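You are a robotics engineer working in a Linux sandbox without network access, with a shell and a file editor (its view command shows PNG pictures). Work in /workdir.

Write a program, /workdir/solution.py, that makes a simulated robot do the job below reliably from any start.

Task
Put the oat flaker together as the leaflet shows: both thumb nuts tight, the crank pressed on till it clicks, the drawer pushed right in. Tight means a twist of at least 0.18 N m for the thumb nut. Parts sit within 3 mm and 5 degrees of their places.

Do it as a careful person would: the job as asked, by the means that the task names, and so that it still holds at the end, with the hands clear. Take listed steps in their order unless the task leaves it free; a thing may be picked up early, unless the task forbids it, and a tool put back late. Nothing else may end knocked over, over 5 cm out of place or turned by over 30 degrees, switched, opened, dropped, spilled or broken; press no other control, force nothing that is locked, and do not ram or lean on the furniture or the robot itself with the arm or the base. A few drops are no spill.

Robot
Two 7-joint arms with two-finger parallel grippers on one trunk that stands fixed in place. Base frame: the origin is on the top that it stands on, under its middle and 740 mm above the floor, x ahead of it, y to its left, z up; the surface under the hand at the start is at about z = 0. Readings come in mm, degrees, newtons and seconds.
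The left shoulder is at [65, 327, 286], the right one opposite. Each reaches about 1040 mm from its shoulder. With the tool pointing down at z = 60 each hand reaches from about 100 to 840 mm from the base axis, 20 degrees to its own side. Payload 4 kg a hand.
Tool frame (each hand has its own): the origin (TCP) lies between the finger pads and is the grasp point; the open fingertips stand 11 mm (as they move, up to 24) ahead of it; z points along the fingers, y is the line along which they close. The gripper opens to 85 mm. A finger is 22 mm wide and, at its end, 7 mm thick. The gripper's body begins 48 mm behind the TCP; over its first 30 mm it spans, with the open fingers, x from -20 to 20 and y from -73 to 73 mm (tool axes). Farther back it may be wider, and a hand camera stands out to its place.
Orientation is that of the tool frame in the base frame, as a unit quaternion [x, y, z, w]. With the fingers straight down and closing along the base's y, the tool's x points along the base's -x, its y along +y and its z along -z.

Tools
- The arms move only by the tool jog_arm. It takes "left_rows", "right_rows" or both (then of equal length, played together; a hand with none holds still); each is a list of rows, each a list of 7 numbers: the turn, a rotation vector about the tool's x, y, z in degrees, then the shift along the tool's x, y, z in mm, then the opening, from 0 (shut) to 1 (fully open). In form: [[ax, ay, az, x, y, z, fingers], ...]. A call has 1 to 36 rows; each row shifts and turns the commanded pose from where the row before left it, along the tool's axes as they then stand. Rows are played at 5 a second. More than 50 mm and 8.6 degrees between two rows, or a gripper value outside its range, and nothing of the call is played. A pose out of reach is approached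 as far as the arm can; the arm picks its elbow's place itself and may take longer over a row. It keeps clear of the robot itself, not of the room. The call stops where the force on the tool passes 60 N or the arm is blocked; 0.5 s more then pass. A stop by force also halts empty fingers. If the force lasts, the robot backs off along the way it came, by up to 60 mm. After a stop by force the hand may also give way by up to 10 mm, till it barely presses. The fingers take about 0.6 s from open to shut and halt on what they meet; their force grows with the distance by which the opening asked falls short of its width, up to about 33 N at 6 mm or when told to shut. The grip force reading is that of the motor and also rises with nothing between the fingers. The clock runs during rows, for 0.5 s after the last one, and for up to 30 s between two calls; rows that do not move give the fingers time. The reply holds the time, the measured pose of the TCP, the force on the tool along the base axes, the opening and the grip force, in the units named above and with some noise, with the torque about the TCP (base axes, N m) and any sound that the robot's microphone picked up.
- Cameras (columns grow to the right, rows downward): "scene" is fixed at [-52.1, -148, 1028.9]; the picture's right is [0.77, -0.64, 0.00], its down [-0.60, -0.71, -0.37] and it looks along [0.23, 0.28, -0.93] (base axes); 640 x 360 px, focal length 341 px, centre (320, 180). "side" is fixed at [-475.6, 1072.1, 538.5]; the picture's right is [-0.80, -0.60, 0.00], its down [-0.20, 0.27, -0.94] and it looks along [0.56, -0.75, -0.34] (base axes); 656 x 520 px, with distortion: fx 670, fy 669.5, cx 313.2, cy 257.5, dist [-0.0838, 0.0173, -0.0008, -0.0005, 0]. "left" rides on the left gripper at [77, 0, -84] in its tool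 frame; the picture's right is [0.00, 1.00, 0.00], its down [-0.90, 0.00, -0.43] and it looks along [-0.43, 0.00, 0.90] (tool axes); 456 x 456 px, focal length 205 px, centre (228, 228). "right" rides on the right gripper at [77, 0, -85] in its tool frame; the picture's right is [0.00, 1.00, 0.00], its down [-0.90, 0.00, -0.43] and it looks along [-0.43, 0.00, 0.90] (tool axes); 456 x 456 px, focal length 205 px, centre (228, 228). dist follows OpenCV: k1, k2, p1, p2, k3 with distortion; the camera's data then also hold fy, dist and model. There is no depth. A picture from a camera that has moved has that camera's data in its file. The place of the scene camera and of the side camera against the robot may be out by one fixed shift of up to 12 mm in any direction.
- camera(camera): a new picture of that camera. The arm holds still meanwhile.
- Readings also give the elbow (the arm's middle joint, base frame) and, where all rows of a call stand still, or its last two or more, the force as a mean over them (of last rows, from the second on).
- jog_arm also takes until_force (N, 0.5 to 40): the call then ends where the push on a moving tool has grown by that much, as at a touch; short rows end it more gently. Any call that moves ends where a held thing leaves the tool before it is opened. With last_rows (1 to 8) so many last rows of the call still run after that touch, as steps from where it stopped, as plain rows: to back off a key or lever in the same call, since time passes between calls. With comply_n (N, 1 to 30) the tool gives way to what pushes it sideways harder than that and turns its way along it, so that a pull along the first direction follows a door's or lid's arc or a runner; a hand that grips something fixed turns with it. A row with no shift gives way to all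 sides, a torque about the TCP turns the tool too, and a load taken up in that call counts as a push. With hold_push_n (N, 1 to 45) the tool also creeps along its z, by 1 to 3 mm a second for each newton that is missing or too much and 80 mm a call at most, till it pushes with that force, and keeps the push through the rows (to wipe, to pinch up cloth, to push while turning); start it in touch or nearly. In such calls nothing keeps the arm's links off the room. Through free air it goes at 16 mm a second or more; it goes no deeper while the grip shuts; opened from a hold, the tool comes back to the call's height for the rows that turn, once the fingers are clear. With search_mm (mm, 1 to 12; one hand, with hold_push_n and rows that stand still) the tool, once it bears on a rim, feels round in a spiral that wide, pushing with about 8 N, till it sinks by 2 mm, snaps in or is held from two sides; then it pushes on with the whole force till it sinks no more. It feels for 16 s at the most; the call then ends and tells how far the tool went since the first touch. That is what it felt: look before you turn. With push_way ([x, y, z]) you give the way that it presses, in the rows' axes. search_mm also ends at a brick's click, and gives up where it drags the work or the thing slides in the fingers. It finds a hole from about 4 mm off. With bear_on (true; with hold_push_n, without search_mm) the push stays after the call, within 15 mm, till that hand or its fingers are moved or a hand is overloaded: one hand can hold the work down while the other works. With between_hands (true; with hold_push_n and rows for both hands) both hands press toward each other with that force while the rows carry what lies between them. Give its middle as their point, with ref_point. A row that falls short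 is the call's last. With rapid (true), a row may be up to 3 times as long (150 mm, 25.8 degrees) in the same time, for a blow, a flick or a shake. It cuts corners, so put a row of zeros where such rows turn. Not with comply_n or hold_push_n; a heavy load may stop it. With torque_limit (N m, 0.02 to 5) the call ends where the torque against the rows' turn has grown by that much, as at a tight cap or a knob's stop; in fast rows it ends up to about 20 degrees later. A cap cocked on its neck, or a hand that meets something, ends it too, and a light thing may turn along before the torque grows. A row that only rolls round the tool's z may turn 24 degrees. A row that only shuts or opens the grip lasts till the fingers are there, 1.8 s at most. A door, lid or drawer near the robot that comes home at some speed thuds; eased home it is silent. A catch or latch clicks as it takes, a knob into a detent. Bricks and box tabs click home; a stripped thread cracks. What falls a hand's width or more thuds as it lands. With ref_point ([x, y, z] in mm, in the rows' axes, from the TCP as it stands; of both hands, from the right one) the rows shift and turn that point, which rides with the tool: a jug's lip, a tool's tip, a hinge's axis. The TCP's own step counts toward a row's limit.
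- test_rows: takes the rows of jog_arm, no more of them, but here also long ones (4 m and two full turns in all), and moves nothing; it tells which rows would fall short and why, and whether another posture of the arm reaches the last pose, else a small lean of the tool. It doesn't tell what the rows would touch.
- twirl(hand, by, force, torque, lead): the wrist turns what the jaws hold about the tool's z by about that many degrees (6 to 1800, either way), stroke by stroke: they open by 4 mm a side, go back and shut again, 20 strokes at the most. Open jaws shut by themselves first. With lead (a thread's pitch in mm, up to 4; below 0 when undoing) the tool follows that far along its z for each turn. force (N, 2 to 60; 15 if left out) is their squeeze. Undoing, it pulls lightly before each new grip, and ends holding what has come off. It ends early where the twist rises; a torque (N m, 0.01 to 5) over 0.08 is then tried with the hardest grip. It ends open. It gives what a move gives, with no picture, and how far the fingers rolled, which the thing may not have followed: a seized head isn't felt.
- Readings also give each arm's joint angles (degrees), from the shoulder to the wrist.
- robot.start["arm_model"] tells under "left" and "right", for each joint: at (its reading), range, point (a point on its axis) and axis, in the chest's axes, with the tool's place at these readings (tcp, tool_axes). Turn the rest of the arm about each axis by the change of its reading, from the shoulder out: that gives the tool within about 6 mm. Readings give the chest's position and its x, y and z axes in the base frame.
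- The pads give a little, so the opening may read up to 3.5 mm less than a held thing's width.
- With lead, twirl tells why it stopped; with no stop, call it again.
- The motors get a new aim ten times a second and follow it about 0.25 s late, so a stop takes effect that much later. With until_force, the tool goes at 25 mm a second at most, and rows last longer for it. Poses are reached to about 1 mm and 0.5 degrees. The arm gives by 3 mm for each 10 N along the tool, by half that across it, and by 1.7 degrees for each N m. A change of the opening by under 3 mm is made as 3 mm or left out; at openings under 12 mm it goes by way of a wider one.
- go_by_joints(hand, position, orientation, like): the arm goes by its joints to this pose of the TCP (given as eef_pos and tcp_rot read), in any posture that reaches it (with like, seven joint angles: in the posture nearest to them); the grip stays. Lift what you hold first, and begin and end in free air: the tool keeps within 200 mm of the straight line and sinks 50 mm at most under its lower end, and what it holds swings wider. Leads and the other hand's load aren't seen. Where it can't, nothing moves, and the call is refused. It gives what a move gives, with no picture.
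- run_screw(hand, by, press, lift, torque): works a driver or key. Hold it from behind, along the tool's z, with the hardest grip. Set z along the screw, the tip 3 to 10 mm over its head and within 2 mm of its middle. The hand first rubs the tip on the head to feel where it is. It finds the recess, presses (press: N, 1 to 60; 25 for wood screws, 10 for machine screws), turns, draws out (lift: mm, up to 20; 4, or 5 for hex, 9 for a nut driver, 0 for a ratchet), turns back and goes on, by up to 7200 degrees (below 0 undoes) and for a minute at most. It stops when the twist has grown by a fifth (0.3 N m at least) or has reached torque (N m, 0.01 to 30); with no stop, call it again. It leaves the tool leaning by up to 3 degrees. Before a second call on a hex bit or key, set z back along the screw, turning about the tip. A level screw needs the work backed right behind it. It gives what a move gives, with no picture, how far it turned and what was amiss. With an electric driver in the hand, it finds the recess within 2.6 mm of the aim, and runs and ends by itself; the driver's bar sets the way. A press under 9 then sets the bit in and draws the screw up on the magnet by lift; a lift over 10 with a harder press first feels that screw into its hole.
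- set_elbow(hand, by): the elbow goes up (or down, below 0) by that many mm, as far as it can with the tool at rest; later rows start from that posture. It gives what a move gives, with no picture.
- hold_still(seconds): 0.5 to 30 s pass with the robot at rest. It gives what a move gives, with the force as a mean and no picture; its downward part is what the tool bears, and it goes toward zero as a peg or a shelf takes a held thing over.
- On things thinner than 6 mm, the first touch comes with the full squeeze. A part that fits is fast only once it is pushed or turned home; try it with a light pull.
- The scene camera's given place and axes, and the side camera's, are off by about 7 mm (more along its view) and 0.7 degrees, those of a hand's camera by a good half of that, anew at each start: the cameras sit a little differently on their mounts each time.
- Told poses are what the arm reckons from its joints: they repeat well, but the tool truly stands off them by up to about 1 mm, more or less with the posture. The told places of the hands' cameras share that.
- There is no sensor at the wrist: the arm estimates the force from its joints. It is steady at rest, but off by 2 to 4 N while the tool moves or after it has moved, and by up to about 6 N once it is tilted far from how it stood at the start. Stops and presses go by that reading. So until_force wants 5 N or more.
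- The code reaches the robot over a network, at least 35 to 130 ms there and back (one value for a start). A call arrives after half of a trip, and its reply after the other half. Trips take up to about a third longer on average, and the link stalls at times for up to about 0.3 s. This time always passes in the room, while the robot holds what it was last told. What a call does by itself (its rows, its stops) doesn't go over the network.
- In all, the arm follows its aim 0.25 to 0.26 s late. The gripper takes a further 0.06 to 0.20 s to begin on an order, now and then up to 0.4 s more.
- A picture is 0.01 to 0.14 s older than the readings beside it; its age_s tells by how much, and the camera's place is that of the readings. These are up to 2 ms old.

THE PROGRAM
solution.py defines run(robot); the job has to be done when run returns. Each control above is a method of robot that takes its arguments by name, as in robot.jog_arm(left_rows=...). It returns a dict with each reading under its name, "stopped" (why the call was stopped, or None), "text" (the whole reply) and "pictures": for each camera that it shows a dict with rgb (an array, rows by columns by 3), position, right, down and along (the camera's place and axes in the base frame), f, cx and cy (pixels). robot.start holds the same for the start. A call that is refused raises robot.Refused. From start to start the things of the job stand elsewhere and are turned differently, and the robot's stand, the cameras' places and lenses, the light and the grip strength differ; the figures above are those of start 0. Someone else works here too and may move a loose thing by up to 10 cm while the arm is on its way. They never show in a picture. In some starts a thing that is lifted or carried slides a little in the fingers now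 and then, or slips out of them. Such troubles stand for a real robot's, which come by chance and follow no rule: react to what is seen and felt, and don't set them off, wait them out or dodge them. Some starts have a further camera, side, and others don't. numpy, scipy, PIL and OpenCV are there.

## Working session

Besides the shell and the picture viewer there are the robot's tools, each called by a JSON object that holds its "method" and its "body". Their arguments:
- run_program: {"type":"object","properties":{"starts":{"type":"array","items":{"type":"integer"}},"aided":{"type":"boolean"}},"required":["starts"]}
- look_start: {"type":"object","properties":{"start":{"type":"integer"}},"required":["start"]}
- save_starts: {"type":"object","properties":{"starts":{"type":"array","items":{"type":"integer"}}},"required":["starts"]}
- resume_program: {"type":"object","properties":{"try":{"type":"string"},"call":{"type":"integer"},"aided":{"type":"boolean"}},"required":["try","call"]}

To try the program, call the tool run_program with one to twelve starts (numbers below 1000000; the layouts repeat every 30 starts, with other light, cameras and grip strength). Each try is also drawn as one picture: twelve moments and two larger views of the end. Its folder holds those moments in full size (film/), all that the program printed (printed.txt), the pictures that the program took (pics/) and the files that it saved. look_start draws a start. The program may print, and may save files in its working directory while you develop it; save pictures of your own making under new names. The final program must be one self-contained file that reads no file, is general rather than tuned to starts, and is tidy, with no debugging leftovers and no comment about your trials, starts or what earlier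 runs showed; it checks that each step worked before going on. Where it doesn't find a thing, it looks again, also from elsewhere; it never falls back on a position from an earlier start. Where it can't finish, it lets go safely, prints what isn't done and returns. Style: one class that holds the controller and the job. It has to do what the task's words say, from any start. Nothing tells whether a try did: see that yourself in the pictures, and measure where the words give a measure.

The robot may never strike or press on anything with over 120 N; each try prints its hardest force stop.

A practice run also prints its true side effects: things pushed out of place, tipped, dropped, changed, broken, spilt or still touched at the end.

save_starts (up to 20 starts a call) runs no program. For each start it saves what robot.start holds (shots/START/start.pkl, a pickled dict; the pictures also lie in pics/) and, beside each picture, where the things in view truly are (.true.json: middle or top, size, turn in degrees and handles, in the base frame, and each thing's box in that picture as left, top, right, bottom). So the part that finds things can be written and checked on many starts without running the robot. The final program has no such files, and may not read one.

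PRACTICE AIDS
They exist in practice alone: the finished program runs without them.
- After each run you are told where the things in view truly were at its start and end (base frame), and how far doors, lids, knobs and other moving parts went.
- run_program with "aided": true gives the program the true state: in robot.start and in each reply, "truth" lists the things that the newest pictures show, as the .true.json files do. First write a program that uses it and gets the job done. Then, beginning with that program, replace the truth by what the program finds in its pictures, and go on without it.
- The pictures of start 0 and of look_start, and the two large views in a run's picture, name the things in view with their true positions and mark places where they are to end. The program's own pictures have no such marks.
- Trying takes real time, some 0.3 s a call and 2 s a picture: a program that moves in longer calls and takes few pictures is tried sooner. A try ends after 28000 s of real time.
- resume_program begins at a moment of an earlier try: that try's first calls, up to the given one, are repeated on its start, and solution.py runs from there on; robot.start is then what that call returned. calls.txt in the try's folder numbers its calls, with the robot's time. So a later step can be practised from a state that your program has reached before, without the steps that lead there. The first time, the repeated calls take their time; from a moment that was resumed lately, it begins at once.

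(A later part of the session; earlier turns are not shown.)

```bash
cd /workdir && cat src/i_work.py
```

```text
    # ------------------------------------------------------------ picking and placing

    def pick(self, name, option):
        """Takes hold of a thing, after a close look at it, and lifts it clear."""
        hand, grasp = option.hand, option.grasp
        arm, thing = self.use(hand), self.things[name]
        self.failed_poses.append((hand, grasp.tool))
        rise = 35 + np.ptp(corners(thing.kind, thing.pose)[:, 2]) / 2
        if self.hand_room([shifted(grasp.tool, rise * Z)], FULL_OPENING) > 5:
            self.open_wide(hand)
        else:
            self.set_fingers(hand, grasp.opening)
        self.travel(hand, shifted(grasp.tool, (rise + 40) * Z))
        views = [self.snap(hand)]
        self.feel_to(hand, shifted(grasp.tool, rise * Z))
        views.append(self.snap(hand))
        planned = thing.pose
        self.see_lying(name, views)
        if thing.kind in ("nut", "hopper"):
            thing.pose = thing.pose @ spin(Z, rotvec((inv(thing.pose) @ planned)[:3, :3])[2])
        tool = thing.pose @ grasp.relative
        arm.opening = grasp.opening
        self.follow(hand, between(arm.aim, shifted(tool, rise * Z), 5, 3) + [shifted(tool, rise * Z)] * 2)
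        self.feel_to(hand, tool)
        self.set_fingers(hand, 0)
        print("picked", name, hand, "lean", grasp.lean, "width", self.width(hand), self.joints(hand))  # DEV
        if not max(grasp.width - 4.5, 1.5) < self.width(hand) < grasp.width + 2.5:
            self.set_fingers(hand, grasp.opening)
            raise Trouble(f"the fingers missed the {name}")
        self.failed_poses.pop()
        arm.held = Rec(name=name, grip=inv(self.tool(hand)) @ thing.pose, width=self.width(hand), lay=thing.pose)
        arm.held.grip[1, 3] = inv(grasp.relative)[1, 3]
        points = place(thing.pose, SHAPES[thing.kind].points)
        lift = next((h for h in range(16, 64, 6) if self.room(points + h * Z, (name,)) > 4), 64)
        self.glide(hand, shifted(arm.aim, (FRAME_LIFT if name == "frame" else lift) * Z), 6)

    def go_near(self, hand, T, offset):
        """Travels to a place some way off a working pose, which is noted as failed if that does not work."""
        self.failed_poses.append((hand, T))
        self.travel(hand, shifted(T, offset))
        self.failed_poses.pop()

    def feel_to(self, hand, goal, step=5.0):
        """Moves slowly along a way that ought to be free."""
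        stopped = self.glide(hand, goal, step, until_force=10)
        if stopped and apart(self.tool(hand), goal)[0] > 3:
            raise Trouble(f"the {hand} hand met something")

    def release(self, hand, spare=7):
        arm = self.arms[hand]
        width, arm.held = arm.held.width, None
        self.set_fingers(hand, width + spare)
        self.glide(hand, shifted(arm.aim, 45 * Z), 10)

    def set_down(self, hand, goal):
        """Lays the held part on the table."""
        arm = self.arms[hand]
        self.travel(hand, shifted(goal @ inv(arm.held.grip), 25 * Z))
        self.see_held(hand, self.snap(hand))
        tool = goal @ inv(arm.held.grip)
        self.feel_to(hand, shifted(tool, 12 * Z))
        self.glide(hand, shifted(tool, -2 * Z), 2, until_force=6)
        self.release(hand, 12)

    def put_away(self, hand):
        """Lays the held part down on a bare place, the same way up as it lay before."""
        held = self.arms[hand].held
        lie, options = Rec(pose=pose(R=held.lay[:3, :3])), [(20.0, held.lay)]
        for spot, yaw in itertools.product(self.free_spots(held.name), range(0, 360, 30)):
            goal = resting(KINDS[held.name], lie, spot, yaw)
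            tool = goal @ inv(held.grip)
            plan = self.posture(hand, tool)
            if plan and self.hand_room([tool], held.width + 12, (held.name,)) > -2:
                options.append((plan.cost + abs(plan.joints - self.joints(hand)).max() / 40, goal))
        self.set_down(hand, min(options, key=lambda option: option[0])[1])

    def make_room(self):
        """Eases the empty frame aside if it stands too close to the robot for its drawer to go in."""
        option = self.drawer_effort(self.things["frame"].pose) > 4.5 and self.plan_frame_shift()
        if not option:
            return
        hand, arm = option.hand, self.arms[option.hand]
        try:
            self.pick("frame", option)
            tool = option.goal @ inv(arm.held.grip)
            self.glide(hand, shifted(tool, FRAME_LIFT * Z), 3)
            self.glide(hand, raised(arm.aim, tool[2, 3]), 2)
            self.release(hand, 16)
        except Trouble as trouble:
            print(f"Setback with the frame: {trouble}")
        self.find_frame_again(hand)
        self.calibrate(hand)

    def line_up(self, hand, seat, variant):
        """Holds the part just off its seat and corrects its place by sight; returns the seated tool pose."""
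        arm = self.arms[hand]

        def hover(distance, rise=0):
            return shifted(self.in_frame(variant) @ inv(arm.held.grip), rise * Z - (seat.depth + distance) * self.way(seat))

        rise = 15 * seat.way[1]
        if apart(arm.aim, hover(15))[0] > 12 or apart(arm.aim, hover(15))[1] > 8:
            self.travel(hand, hover(15, rise))
        for look in range(5):
            view = self.snap(hand)
            slid = self.see_held(hand, view)
            if not self.see_frame([view]):
                self.find_frame_again(hand)
                self.travel(hand, hover(15, rise))
                continue
            self.feel_to(hand, hover(6))
            if look and not slid:
                break
        return hover(-seat.depth)

    def left_to_go(self, hand, tool, way):
        return (tool - self.tool(hand))[:3, 3] @ way

    def insert(self, hand, seat, variant):
        """Brings the held part into its seat, looking again after each miss."""
        arm = self.arms[hand]
        for aside in (0, 0, 1.2, -1.2):
            tool = self.line_up(hand, seat, variant)
            way = self.way(seat)
            tool = shifted(tool, aside * unit(np.cross(way, tool[:3, 1] if seat.way[2] or seat.way[0] else Z)))
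            beyond = -seat.short if seat.kind in ("long roller", "drawer") else 3
            enough = seat.short + min(3.5, 0.5 * (seat.depth - seat.short))
            self.glide(hand, shifted(tool, -self.left_to_go(hand, tool, way) * way), 3)
            stopped = self.glide(hand, shifted(tool, beyond * way), 2.5, until_force=7)
            print("  insert left", round(self.left_to_go(hand, tool, way), 1), "off", gap(tool, self.tool(hand))[:3], self.force(hand), bool(stopped))  # DEV
            if self.left_to_go(hand, tool, way) > enough and seat.feel:
                self.follow(hand, [arm.aim] * 3, hold_push_n=7, search_mm=seat.feel, push_way=(way @ arm.aim[:3, :3]).tolist())
                print("  search:", self.reading["stopped"], gap(tool, self.tool(hand)), self.force(hand))  # DEV
            if self.left_to_go(hand, tool, way) < enough:
                return
            self.glide(hand, shifted(arm.aim, (self.left_to_go(hand, tool, way) - seat.depth - 8) * way), 4)
        raise Trouble(f"the {seat.name} does not go in")

    def bring(self, seat):
        """Takes a part to its seat, setting it down to grip it anew where that is needed."""
        for _ in range(5):
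            option = self.plan_fitting(seat)
            detour = self.plan_detour(seat) if option is None or option.cost > 6 else None
            print("== plan", seat.name, [o and (o.hand, round(float(o.cost), 1), o.grasp.lean) for o in (option, detour)], self.reading["clock"])  # DEV
            if detour and (option is None or detour.cost + 2 < option.cost):
                self.pick(seat.name, detour)
                self.set_down(detour.hand, detour.goal)
            elif option:
                variant = inv(self.things["frame"].pose) @ option.goal
                self.pick(seat.name, option)
                self.clicked = False
                self.insert(option.hand, seat, variant)
                if seat.kind == "crank":
                    self.press_crank(seat)
                self.release(option.hand)
                return self.fitted.append(seat.name)
            else:
                break
        raise Trouble(f"there is no way to take hold of the {seat.name}")

    # ------------------------------------------------------------ driving parts home

    def screw_down(self, seat, short):
        """Turns a nut that sits on its stud until it is tight, and tries it once more."""
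        def grip(yaw, above):
            return pose(self.in_frame(seat.pose)[:3, 3] + (above + 4.5 + fingertip(27)) * Z, turn(Z, yaw) @ POINTING_DOWN)

        plans = [(self.posture(hand, grip(yaw, 0)), hand, yaw) for hand in HANDS for yaw in range(0, 360, 30)]
        plans = [(plan.cost + (hand != self.hand) + abs(plan.joints[6]) / 200 + self.misgivings(hand, grip(yaw, 0)), hand, yaw)
                 for plan, hand, yaw in plans if plan]
        if not plans:
            raise Trouble(f"the {seat.name} is out of reach")
        _, hand, yaw = min(plans)
        arm = self.use(hand)
        self.go_near(hand, grip(yaw, 0), 45 * Z)
        self.open_wide(hand)
        self.see_frame([self.snap(hand)])
        rolled, tight = 0.0, False
        for _ in range(12):
            arm.opening = 40
            self.feel_to(hand, grip(heading(-arm.aim[:3, 0]), max(short - PITCH * rolled / 360, 0)))
            stopped = self.call("twirl", hand=hand, by=720, lead=PITCH, torque=NUT_TORQUE)
            arm.aim, arm.opening = self.tool(hand), self.width(hand)
            rolled += self.reading["fingers rolled"]
            print("  twirl", stopped, rolled, self.joints(hand))  # DEV
            if stopped and "torque asked for" not in stopped:
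                raise Trouble(stopped)
            if stopped and tight and self.reading["fingers rolled"] < 20:
                return self.feel_to(hand, shifted(arm.aim, 40 * Z))
            tight = bool(stopped)
        raise Trouble(f"the {seat.name} does not get tight")

    def plan_push(self, hand, point, way, run=0.0):
        """The cost and the pose in which the edge of the shut fingertips ends a level push at a point."""
        aside = np.cross(Z, way)
        options = [(np.inf, None)]
        for lean, swing, facing in itertools.product((15, 25, 35, 45, 55, 65), (0, -20, 20, -40, 40), (1, -1)):
            R = turn(way, swing) @ turn(aside, -lean) @ np.c_[facing * way, -facing * aside, -Z]
            T = pose(point - R @ (11 * facing, 0, fingertip(0)), R)
            plans = [self.posture(hand, shifted(T, by)) for by in (8 * way, -(run + 15) * way, 90 * Z - (run + 15) * way)]
            if all(plans) and self.hand_room([shifted(T, -d * way) for d in (9, 25, run + 15)], 0, ("drawer",) * (run > 0)) > 5:
                cost = max(plan.cost for plan in plans[:2]) + ((lean - 45) / 25) ** 2 + (swing / 25) ** 2
                options.append((cost + self.misgivings(hand, T), T))
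        return min(options, key=lambda option: option[0])

    def plan_drawer_push(self, short):
        """The cost, the hand and the last pose for pushing the drawer home by its knob."""
        knob = place(self.in_frame(SEATS[-1].pose), (0, -67.2, 27.5))
        options = {hand: self.plan_push(hand, knob, self.way(SEATS[-1]), max(short, 1)) for hand in HANDS}
        hand = min(HANDS, key=lambda hand: options[hand][0] + 0.5 * (hand != self.hand))
        return options[hand][0], hand, options[hand][1]

    def ready_to_push(self, hand, T, back):
        """Brings the shut fingers to a place some way back from where the push ends."""
        if T is None:
            raise Trouble(f"the {hand} hand has no room to push")
        self.set_fingers(hand, 0)
        self.go_near(hand, T, back)

    def move_both(self, goals):
        """Commands poses that the hands are to strain toward rather than reach."""
        stopped = self.call("jog_arm", **{hand + "_rows": self.rows(hand, [goal] * 3) for hand, goal in goals.items()})
        for hand, goal in goals.items():
            self.arms[hand].aim = self.tool(hand) if stopped else goal
        return stopped

    def press_crank(self, seat):
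        """Presses the held crank on till it clicks, while the left hand pushes back as the frame begins to slide."""
        way = self.way(seat)
        ways = {"right": way}
        backing = self.plan_push("left", place(self.things["frame"].pose, (-57, -SLOT_Y, AXLE_HEIGHT)), -way)[1]
        if backing is not None and not self.clicked:
            self.ready_to_push("left", backing, 12 * way)
            self.feel_to("left", shifted(backing, 2 * way), 3)
            self.glide("left", shifted(backing, -2 * way), 1, until_force=5)
            ways["left"] = -way
        idle = {hand: Rec(force=self.force(hand), tool=self.tool(hand)) for hand in ways}
        for _ in range(22):
            if self.clicked or (idle["right"].force - self.force("right")) @ way > 44:
                break
            steps = {hand: 2 * (hand == "right" or self.left_to_go(hand, idle[hand].tool, -way) > 0.3) for hand in ways}
            if self.move_both({hand: shifted(self.arms[hand].aim, steps[hand] * ways[hand]) for hand in ways}):
                break
            print("  press", np.array([[(idle[h].force - self.force(h)) @ ways[h], -self.left_to_go(h, idle[h].tool, ways[h])] for h in ways]).ravel(), self.force("right"), self.width("right"), self.reading["right_grasp_force"], gap(idle["right"].tool, self.tool("right")))  # DEV
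            if self.left_to_go("right", idle["right"].tool, way) < -12:
                break
        for _ in range(2):
            self.move_both({hand: self.tool(hand) for hand in ways})
        print("  relaxed", self.force("right"), self.force("left"))  # DEV
        if "left" in ways:
            self.glide("left", shifted(self.arms["left"].aim, 15 * way), 5)
        if not self.clicked:
            self.glide("right", shifted(self.arms["right"].aim, -(seat.depth + 15) * way), 4)
            raise Trouble("the crank did not click")

    def push_drawer(self, seat, short):
        """Pushes the drawer in by its knob until it meets the back wall."""
        _, hand, home = self.plan_drawer_push(short)
        arm, way = self.use(hand), self.way(seat)
        self.ready_to_push(hand, home, -(short + 12) * way)
        stopped = self.glide(hand, shifted(home, -5 * way), 4, until_force=12)
        print("  drawer", stopped, self.left_to_go(hand, home, way), self.force(hand))  # DEV
        stopped = self.glide(hand, shifted(home, 3 * way), 1, until_force=6)
        print("  drawer", stopped, self.left_to_go(hand, home, way), self.force(hand))  # DEV
        self.glide(hand, shifted(arm.aim, -15 * way), 5)

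    # ------------------------------------------------------------ the job

    def clear_hands(self):
        """Lays down whatever is held and lifts the empty hands off the work."""
        self.call("hold_still", seconds=1.5)
        for hand, arm in self.arms.items():
            self.check_grip(hand)
            if arm.held:
                self.put_away(hand)
            if not arm.parked and arm.aim[2, 3] < 240:
                self.glide(hand, shifted(arm.aim, 60 * Z), 10, until_force=15)

    def fit_part(self, seat):
        """One go at getting a part home."""
        if seat.name not in self.fitted:
            self.bring(seat)
        drive = {"nut": self.screw_down, "drawer": self.push_drawer}.get(seat.kind)
        if drive:
            drive(seat, self.inspect(seat, seat.short))
        if self.inspect(seat) > TOLERANCE:
            if not drive:
                self.fitted.remove(seat.name)
            raise Trouble(f"the {seat.name} is not fully home")

    def complete(self, seat):
        """Gets a part home, taking stock and going at it again after each setback."""
        self.failed_poses = []
        for self.setbacks in range(8):
            try:
                if self.setbacks:
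                    self.clear_hands()
                if seat.name not in self.fitted and (self.setbacks or seat.name not in self.things):
                    self.seek(seat)
                return self.fit_part(seat)
            except Trouble as trouble:
                print(f"Setback with the {seat.name}: {trouble}")
        raise Trouble(f"the {seat.name} could not be fitted")

    def prepare(self):
        for round_number in range(3):
            try:
                self.get_bearings(round_number)
                return self.make_room()
            except Trouble as trouble:
                print(f"Looking again: {trouble}")
        raise Trouble("the frame could not be found")

    def withdraw(self):
        """Leaves both hands empty and clear of the work, as far as that can be done."""
        for step in (self.clear_hands, self.clear_hands, lambda: self.park(self.hand), lambda: self.park(self.other(self.hand))):
            try:
                step()
            except Trouble as trouble:
                print(f"While withdrawing: {trouble}")

    def run(self):
        done = set()
        try:
            self.prepare()
            for seat in SEATS + [seat for seat in SEATS if seat.kind == "hopper"]:  # it sits loose, so look once more
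                done.discard(seat.name)
                self.complete(seat)
                done.add(seat.name)
            print("The oat flaker is assembled.")
        except Trouble as trouble:
            print(f"Stopped because {trouble}. Not done: {', '.join(s.name for s in SEATS if s.name not in done)}.")
        self.withdraw()
```

```bash
cd /workdir && cat src/g_look.py; cat mc.py t4.py off.py tail_final.py
```

```text
    # ------------------------------------------------------------ looking

    def snap(self, hand, mask_load=False):
        """A picture from a hand's camera, with the gripper (and, if asked, what it holds) masked out."""
        held = self.arms[hand].held
        view = make_view(self.robot.camera(camera=hand)["pictures"][hand], self.arms[hand].mount)
        view.hand, view.tool = hand, self.tool(hand)
        load = [corners(KINDS[held.name], held.grip)] if held and mask_load else []
        for solid in gripper_solids(self.width(hand))[:7] + load:
            hull = cv2.convexHull(project(view, place(view.tool, solid))[0].round().astype(np.int32))
            mask = cv2.fillConvexPoly(np.zeros(view.free.shape, np.uint8), hull, 1)
            view.free &= cv2.dilate(mask, np.ones((5, 5), np.uint8)) == 0
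        return view

    def look_from(self, hand, eye, azimuth, lean):
        """A picture from a place, looking toward an azimuth and so far from straight down; None if out of reach."""
        R = turn(Z, azimuth) @ turn(Y, CAMERA_LEAN - lean) @ POINTING_DOWN
        T = pose(np.subtract(eye, R @ CAMERA_PLACE), R)
        if not self.posture(hand, T) or self.hand_room([T], FULL_OPENING) < 20:
            return None
        self.use(hand)
        try:
            self.travel(hand, T)
        except Trouble as trouble:
            print("  LOOK FAILED", trouble)  # DEV
            return None
        self.open_wide(hand)
        return self.snap(hand)

    def look_at(self, hand, target, distance, azimuth, lean):
        """A picture of a point from about so far off, or None."""
        for stretch in (1, 1.25, 1.55):
            eye = target + stretch * distance * turn(Z, azimuth) @ turn(Y, -lean) @ Z
            view = self.look_from(hand, eye, azimuth, lean + 8)
            if view:
                return view
        return None

    def survey(self, round_number=0):
        """Pictures of the whole table from high over everything; each round looks from other places."""
        views = []
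        for hand, (x, y, z, azimuth, lean) in itertools.product(HANDS[::-1], SURVEY):
            side = self.arms[hand].side
            eye = (x + 45 * round_number, side * (y - 40 * round_number), z)
            views.append(self.look_from(hand, eye, side * (azimuth + 15 * round_number), lean))
        return [view for view in views if view]

    def look_around(self, point, distance=260):
        """Pictures of a place from several sides, taken by the nearer hand if it can."""
        views = []
        for hand in HANDS[::1 if point[1] > 0 else -1]:
            side = self.arms[hand].side
            facing = (side * heading(-self.arms[hand].aim[:3, 0]) + 30) % 360 - 30
            for azimuth in (15, 100, 185, 275)[::1 if facing < 145 else -1]:
                view = self.look_at(hand, point, distance, side * azimuth, 22)
                views += [view] if view else []
            if len(views) >= 3:
                break
        return views

    # ------------------------------------------------------------ knowing where things are

    def others(self, *names):
        return [thing for name, thing in self.things.items() if name not in names]

    def neighbours(self, name):
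        return screens(self.others(name), self.things[name].pose)

    def doubts(self, thing):
        """How often a hand has gone in vain for the part that is due, at this thing's place."""
        centre = middle(thing.kind, thing.pose)
        return sum(np.linalg.norm(T[:3, 3] - centre) < radius(thing.kind) + 15 for _, T in self.failed_poses)

    def find_large_things(self, views):
        self.things = {}
        fine, coarse = (make_chart(views, REACH_LOW, REACH_HIGH, cell) for cell in (4, 8))
        for name, kind, chart in [(board, "board", fine) for board in BOARDS] + [("frame", "rough frame", fine),
                                                                                 ("leaflet", "leaflet", coarse)]:
            found = search(kind, chart, [0], self.others())
            if found and found[0].score > 0.3:
                self.things[name] = Rec(kind=KINDS.get(name, name), pose=found[0].pose, score=found[0].score)

    def calibrate(self, hand):
        """Finds how the hand's camera truly sits by looking at the frame from all round; returns the pictures."""
        arm, frame = self.arms[hand], self.things["frame"]
        top = place(frame.pose, (0, 0, 110))
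        views = [self.look_at(hand, top, 195, arm.side * azimuth, lean)
                 for azimuth, lean in ((270, 30), (200, 8), (140, 36), (110, 20), (80, 5), (20, 22))]
        views = [view for view in views if view]
        if len(views) < 3:
            raise Trouble("the frame is out of reach")
        T, mount, score = fit_mount(SHAPES["frame"], frame.pose, views)
        print(hand, "camera", gap(np.eye(4), mount), "frame", T[:3, 3], round(score, 2), len(views))  # DEV
        if score < 0.42:
            raise Trouble("the frame is not where it seemed to be")
        frame.pose, arm.mount = T, mount
        return views

    def get_bearings(self, round_number):
        """Finds the frame, the mounts of the hand cameras, and then everything else."""
        views = self.survey(round_number)
        self.find_large_things(views)
        if "frame" not in self.things:
            raise Trouble("the frame is nowhere to be seen")
        boards = sorted((self.things[name].pose[:3, 3] for name in BOARDS if name in self.things), key=lambda p: -p[1])
        for hand, board in itertools.zip_longest(HANDS, boards):
            views += self.calibrate(hand)
            if board is not None:
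                views += self.look_around(board + 20 * Z)
        for view in views:
            view.pose = view.told @ self.arms[view.hand].mount
        self.take_stock(views)

    def take_stock(self, views, centre=None, wanted=None, bar=0.75):
        """Finds the boards and loose parts afresh: those round a centre, or else all of them.

        A thing counts as found if it is seen at least so well (bar) as it was at first.  One that is
        not keeps its last known place, unless it is the wanted one; that may also lie on the frame.
        """
        def affected(name):
            return centre is None or name not in self.things or np.linalg.norm((self.things[name].pose[:3, 3] - centre)[:2]) < 170

        low, high = (REACH_LOW, REACH_HIGH) if centre is None else (centre[:2] - 290, centre[:2] + 290)
        fine, coarse = (make_chart(views, low, high, cell) for cell in (2.5, 4))
        names = [name for name in SEARCH_ORDER if name not in self.fitted and affected(name)]
        before = {name: self.things.pop(name) for name in names if name in self.things}
        for name in names:
            kind, is_wanted = KINDS[name], bool(wanted) and name == wanted.name
            known = self.others() if kind == "board" else self.others(*BOARDS)
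            floors, guesses = FLOORS.get(kind, (0, BOARD_TOP)), [t.pose for t in before.values() if t.kind == kind]
            if is_wanted and centre is not None:
                floors += FRAME_FLOORS if np.linalg.norm(place(inv(self.things["frame"].pose), centre)[:2]) < 150 else ()
            found = search(kind, coarse if kind == "board" else fine, floors, known, guesses)
            found = sorted(found, key=lambda seen: 0.05 * is_wanted * min(self.doubts(seen), 2) - seen.score)[:1]
            print("  stock", name, found and round(found[0].score, 2), found and self.error(kind, found[0].pose))  # DEV
            found = [seen for seen in found if seen.score > bar * self.usual_scores.get(kind, 0.55)]
            found += [t for n, t in before.items() if t.kind == kind and not (wanted and n == wanted.name)
                      and not any(overlap(t, other) for other in known)]
            if found:
                self.things[name] = found[0]
                self.usual_scores.setdefault(kind, min(found[0].score, 0.7))
        for name in set(BOARDS) & set(self.things):
            if any(overlap(self.things[name], thing) for thing in self.others(*BOARDS, "leaflet")):
                print("  BOARD DROPPED")  # DEV
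                del self.things[name]

    def seek(self, seat):
        """Looks for a part where it was last, on its seat, and then all over the table."""
        name, views = seat.name, []
        if name in self.things:
            centre = self.things[name].pose[:3, 3] * (1, 1, 0) + 20 * Z
            over_frame = np.linalg.norm(place(inv(self.things["frame"].pose), centre)[:2]) < 110
            views = self.look_around(centre + 70 * over_frame * Z)
            if over_frame and self.see_frame(views) and self.see_on_seat(seat, views) is not None:
                return
            self.take_stock(views, centre, seat)
        if name not in self.things or self.doubts(self.things[name]) > 1 and self.things[name].score < 0.5:
            self.take_stock(views + self.survey(self.setbacks % 3), wanted=seat, bar=0.55)
            centre = self.things.get(name, self.things["frame"]).pose[:3, 3]
            self.take_stock(self.look_around(centre + 30 * Z), centre, seat, 0.75 - 0.02 * self.setbacks)
        if name not in self.things:
            raise Trouble(f"the {name} is nowhere to be seen")

    def move_frame(self, T):
        shift = T @ inv(self.things["frame"].pose)
        for name in ["frame"] + self.fitted:
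            self.things[name].pose = shift @ self.things[name].pose

    def see_frame(self, views):
        """Corrects the place of the frame and the fitted parts; False if the pictures show that it is not there."""
        setting = SHAPES["frame"], self.things["frame"].pose, views, (1.2, 1.2, 0.7, 0.15, 0.15, 0.6)
        seen = fit(*setting, (3, 2, 1.5, 1.2, 1), self.neighbours("frame"))
        if seen.count < 80:
            return True
        if seen.score < 0.6:
            seen = max(seen, refine(*setting, self.neighbours("frame"), 4.5), key=lambda f: f.score)
        print("  frame", gap(self.things["frame"].pose, seen.pose), round(seen.score, 2), seen.count, self.error("frame", seen.pose))  # DEV
        if seen.score > 0.42:
            self.move_frame(seen.pose)
        return seen.score > 0.42

    def find_frame_again(self, hand):
        """Looks for a frame that has been moved, without turning the hand."""
        centre, high, views = self.things["frame"].pose[:2, 3], raised(self.arms[hand].aim, 300), []
        for x, y in ((0, 0), (60, 0), (-30, 60), (-30, -60)):
            if self.posture(hand, shifted(high, (x, y, 0))):
                self.travel(hand, shifted(high, (x, y, 0)))
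                views.append(self.snap(hand, mask_load=True))
        for seen in search("rough frame", make_chart(views, centre - 180, centre + 180, 4), [0], [], [self.things["frame"].pose])[:4]:
            last = self.things["frame"].pose
            self.move_frame(seen.pose)
            if self.see_frame(views):
                return
            self.move_frame(last)
        raise Trouble("the frame is nowhere to be seen")

    def see_held(self, hand, view):
        """Finds how the part sits in the fingers; tells whether it has slid."""
        held = self.arms[hand].held
        thing = self.things[held.name]
        pivot = 2 if thing.kind == "crank" else 20
        seen = fit_in_hand(SHAPES[thing.kind], view.tool @ held.grip, view, self.neighbours(held.name), pivot)
        grip = inv(view.tool) @ seen.pose
        print("  held", gap(held.grip, grip), round(seen.score, 2), seen.count, self.error(thing.kind, seen.pose))  # DEV
        if seen.score < 0.3:
            self.follow(hand, [self.arms[hand].aim] * 4)
            return True
        shift, twist = apart(held.grip, grip)
        held.grip, thing.pose = grip, seen.pose
        return shift > 1.2 or twist > 2

    def see_lying(self, name, views):
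        """Corrects the place of a loose part from close by."""
        thing = self.things[name]
        seen = examine(thing.kind, thing.pose, views, self.neighbours(name), 6)
        print("  lying", name, gap(thing.pose, seen.pose), round(seen.score, 2), "of", round(thing.score, 2), self.error(thing.kind, seen.pose))  # DEV
        if seen.score < max(0.94 - 0.12 * self.doubts(thing), 0.5) * min(thing.score, 0.75):
            raise Trouble(f"the {name} is not where it was")
        thing.pose = seen.pose

    def see_on_seat(self, seat, views):
        """How far a part that has entered its seat is from being home; None if it is not seen there."""
        form, way = SHAPES[seat.kind], self.way(seat)
        others = screens(self.others(seat.name), self.in_frame(seat.pose))
        swings = range(-165, 181, 15) if seat.kind == "crank" else [0]
        moves = grid(np.arange(-2, seat.depth - 2), [-5, 0, 5] if seat.kind == "crank" else [0])
        steps = np.c_[-moves[:, :1] * way, moves[:, 1:] * way]
        starts = []
        for home in (self.in_frame(seat.pose @ spin(X, swing)) for swing in swings):
            scores = match(form, home, views, steps, others)
            starts += [(scores.max(), nudged(home, step)) for step in peaks(steps, scores, 3, 3)]
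        starts = [T for _, T in sorted(starts, key=lambda start: -start[0])[:6]]
        starts += [shifted(self.in_frame(seat.pose), -short * way) for short in {0, seat.short}]
        play = 0.07 if seat.kind == "nut" else 1.5
        fits = [fit(form, T, views, (play, play, 1, 0.7, 0.7, 1.5), (3, 2, 1.5, 1.2, 1), others) for T in starts]
        seen = max(fits, key=lambda f: f.score)
        offset = (self.in_frame(seat.pose) - seen.pose)[:3, 3]
        print("  seat", seat.name, offset @ self.things["frame"].pose[:3, :3], round(seen.score, 2), seen.count, self.error(seat.kind, seen.pose))  # DEV
        if seen.score < 0.4 or np.linalg.norm(np.cross(offset, way)) > (6 if seat.kind == "drawer" else 3.5):
            return None
        self.things[seat.name] = Rec(kind=seat.kind, pose=seen.pose, score=seen.score)
        if seat.name not in self.fitted:
            self.fitted.append(seat.name)
        return float(offset @ way)

    def inspect(self, seat, expected=0.0):
        """How far a part is from being home; looks from all round unless one look shows what is expected."""
        short = None
        if seat.way[2]:
            self.open_wide(self.hand)
            views = [self.snap(self.hand)]
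            short = self.see_on_seat(seat, views) if self.see_frame(views) else None
        if short is None or abs(short - expected) > TOLERANCE:
            views = self.look_around(middle(seat.kind, self.in_frame(seat.pose)) - (expected + 40 * seat.way[1]) * self.way(seat), 200)
            if not self.see_frame(views):
                self.find_frame_again(self.hand)
                raise Trouble("the frame has been moved")
            short = self.see_on_seat(seat, views)
        if short is None:
            self.fitted.remove(seat.name)
            raise Trouble(f"the {seat.name} is not on its seat")
        return short

# python mc.py seed n [kinds..]: planner chains for parts dropped at random
from off import *
import collections
seed,n=int(sys.argv[1]),int(sys.argv[2]);kinds=sys.argv[3:]
res=collections.defaultdict(list)
def drop(kind,li,k):
    rng=np.random.default_rng([seed,li,k,len(kind)])
    while True:
        s=int(rng.integers(30));i=int(rng.choice([i for i,q in enumerate(SEATS) if q.kind==kind]));q=SEATS[i]
        if s in(20,22,27): continue
        j=job(s,i)
        if q.name not in j.things or 'leaflet' not in j.things: continue
        a,b=j.things[q.name].pose[:3,3],j.things['frame'].pose[:3,3]
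        p=a+(b-a)*max(rng.uniform(-0.6,1),0)+rng.normal(0,35,3);p[2]=0
        for t in j.things.values():
            if t.kind=='board' and (abs(place(inv(t.pose),p)[:2])<(110,100)).all(): p[2]=8
        T=resting(kind,RESTS[kind][li],p,rng.uniform(0,360))
        pts=place(T,SHAPES[kind].points)
        if all(clearance(SHAPES[t.kind].body,place(inv(t.pose),pts)).min()>-0.5 for t in j.others(q.name)) and j.room(pts+2*Z,list(j.things))>-10:
            j.things[q.name].pose=T;return s,j,q
def chain(j,q):
    txt=''
    for k in range(5):
        o=j.plan_fitting(q);d=j.plan_detour(q) if o is None or o.cost>6 else None
        if d and (o is None or d.cost+2<o.cost):
            txt+=f'[{d.cost:.0f}]';j.things[q.name].pose=shifted(d.goal,-corners(q.kind,d.goal)[:,2].min()*Z)
        else: break
    return txt+('NONE' if o is None else f'{o.cost:.0f}')
if __name__=='__main__':
  for kind in kinds:
    kind,_,only=kind.replace('_',' ').partition(':')
    for li in map(int,only) if only else range(len(RESTS[kind])):
        t0=time.time();out=[]
        for k in range(n):
            s,j,q=drop(kind,li,k);p=place(inv(j.things['frame'].pose),j.things[q.name].pose[:3,3]);w=j.things[q.name].pose[:2,3];c=chain(j,q)
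            out.append(c+(f'(#{k} f{p[0]:.0f},{p[1]:.0f} w{w[0]:.0f},{w[1]:.0f})' if 'NONE' in c else ''))
        print(kind,li,f'{sum("NONE" in o for o in out)}/{n}',' '.join(o for o in out if 'NONE' in o),f'{(time.time()-t0)/n:.0f}s',flush=True)
from off import *
import builtins
for s in map(int,sys.argv[1:]):
    j=job(s);out=[];t0=time.time()
    if j.drawer_effort(j.things['frame'].pose)>4.5:
        o=j.plan_frame_shift();out.append('SHIFT %s'%(o and gap(j.things['frame'].pose,o.goal)[[0,1,5]]))
        if o: j.things['frame'].pose=o.goal
    for q in SEATS:
        if q.name not in j.things: out.append('?');put(j,q);continue
        txt=''
        for k in range(4):
            o=j.plan_fitting(q);d=j.plan_detour(q) if o is None or o.cost>6 else None
            if d and (o is None or d.cost+2<o.cost): txt+=f'[{d.hand[0]}{d.cost:.1f}/{d.grasp.lean}@{d.goal[0,3]:.0f},{d.goal[1,3]:.0f}]';j.things[q.name].pose=d.goal
            else: break
        if txt or o is None or o.cost>4.5: out.append(q.name+':'+txt+('NONE' if o is None else f'{o.hand[0]}{o.cost:.1f}/{o.grasp.lean}'))
        put(j,q)
    F=j.things['frame'].pose
    for h,p,w,run in(('left',(-57,-18.5,100),X,0),('left',(0,-69.7,41.5),Y,52),('right',(0,-69.7,41.5),Y,52)):
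        c,T=j.plan_push(h,place(F,p),F[:3,:3]@w,run);out.append('NO' if T is None else f'{c:.1f}')
    print(s,' '.join(out),f'{time.time()-t0:.0f}s',flush=True)
# offline job object on a saved layout
from bundle import *
import json
exec(compile(''.join(open(f).read() for f in sorted(glob.glob('/workdir/src/[f-i]_*.py'))),'f_job','exec'));exec(open('/workdir/tail_common.py').read())
def truth_of(s):
    out=[]
    for f in sorted(glob.glob(f'/workdir/shots/{s}/pics/*.true.json')):
        d=json.load(open(f));d=d if isinstance(d,list) else d['things']
        for t in d:
            if 'centre' in t and not any(t['name']==o['name'] and t['centre']==o['centre'] for o in out): out.append(t)
    return out
def job(s,n=0):
    class R: start=load(f'/workdir/shots/{s}/start.pkl')
    j=FlakerAssembly(R);j.things=from_truth(truth_of(s))
    for q in SEATS[:n]: put(j,q)
    return j
def put(j,q): j.things[q.name]=Rec(kind=q.kind,pose=j.in_frame(q.pose));j.fitted.append(q.name)
def run(robot):
    FlakerAssembly(robot).run()
```

```bash
cd /workdir && (timeout 560 python mc.py 1 6 nut:3 hopper:13 > tmp/mc1.txt 2>&1 &) ; timeout 560 python t4.py $(seq 0 29) > tmp/t4.txt 2>&1; cat tmp/t4.txt; cat tmp/mc1.txt
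```

```text
0 cover:l5.1/-30 0.4 3.5 1.5 4s
1 cover:l9.4/-45 drawer:[r6.0/-36@369,-185]r0.3/0 0.9 NO 2.0 12s
2 drawer:[l3.6/10@505,-129]r0.3/0 0.2 2.8 0.7 7s
3 drawer:[l3.8/10@505,-109]r0.2/0 1.5 2.2 1.5 8s
4 drawer:[l4.0/10@405,-129]r0.2/0 0.8 4.3 0.8 7s
5 drawer:[l3.8/10@505,-149]r0.2/0 0.3 1.8 0.3 8s
6 cover:r4.7/10 0.2 3.1 1.0 4s
7 drawer:[r2.1/-20@469,-145]r0.2/0 1.0 1.5 1.1 7s
8 1.0 1.1 0.9 4s
9 drawer:r5.9/-36 0.3 2.4 0.6 4s
10 drawer:[l3.9/10@505,-169]r0.3/0 0.4 3.6 0.7 7s
11 1.2 2.8 1.1 4s
12 drawer:r4.8/-30 0.3 2.0 0.4 4s
13 right block:[l15.3/-10@500,-160][r21.2/-36@501,-158][r8.6/-36@500,-160]r0.2/0 drawer:[l3.9/10@485,-129]r0.2/0 1.0 1.6 0.8 43s
14 drawer:[l4.7/10@400,-130]r0.2/0 0.2 2.9 0.8 7s
15 drawer:r5.0/-30 0.3 2.0 0.4 4s
16 drawer:[l3.9/10@465,-129]r0.2/0 0.8 3.3 0.8 8s
17 drawer:[l4.1/10@505,-189]r0.3/0 0.9 1.4 0.6 8s
18 drawer:[r6.8/-36@489,-205]r0.3/0 0.7 3.1 0.8 7s
19 drawer:[r2.9/-20@409,-165]r0.2/0 0.9 3.6 1.4 9s
20 SHIFT [ 0.  0. 18.] 2.7 2.3 1.0 7s
21 2.1 2.4 1.0 5s
22 SHIFT [15.  0. -9.] cover:r4.8/-20 drawer:[l6.5/-30@505,-249]r0.4/0 1.7 4.4 2.1 9s
23 cover:r4.6/-20 drawer:[r4.1/-30@389,-145]r0.3/0 0.9 NO 2.2 8s
24 drawer:[l3.5/10@405,-129]r0.2/0 0.2 2.3 0.3 8s
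25 0.8 2.4 0.7 4s
26 drawer:[l2.8/0@509,-45]r0.2/0 0.2 4.3 1.6 8s
27 SHIFT [ 30. -30.  27.] drawer:[l2.3/10@405,-49]r0.2/0 0.8 5.7 1.9 12s
28 drawer:[r4.4/-30@409,-145]r0.2/0 0.3 2.6 0.5 8s
29 drawer:r4.7/-30 0.6 2.3 0.7 5s
```

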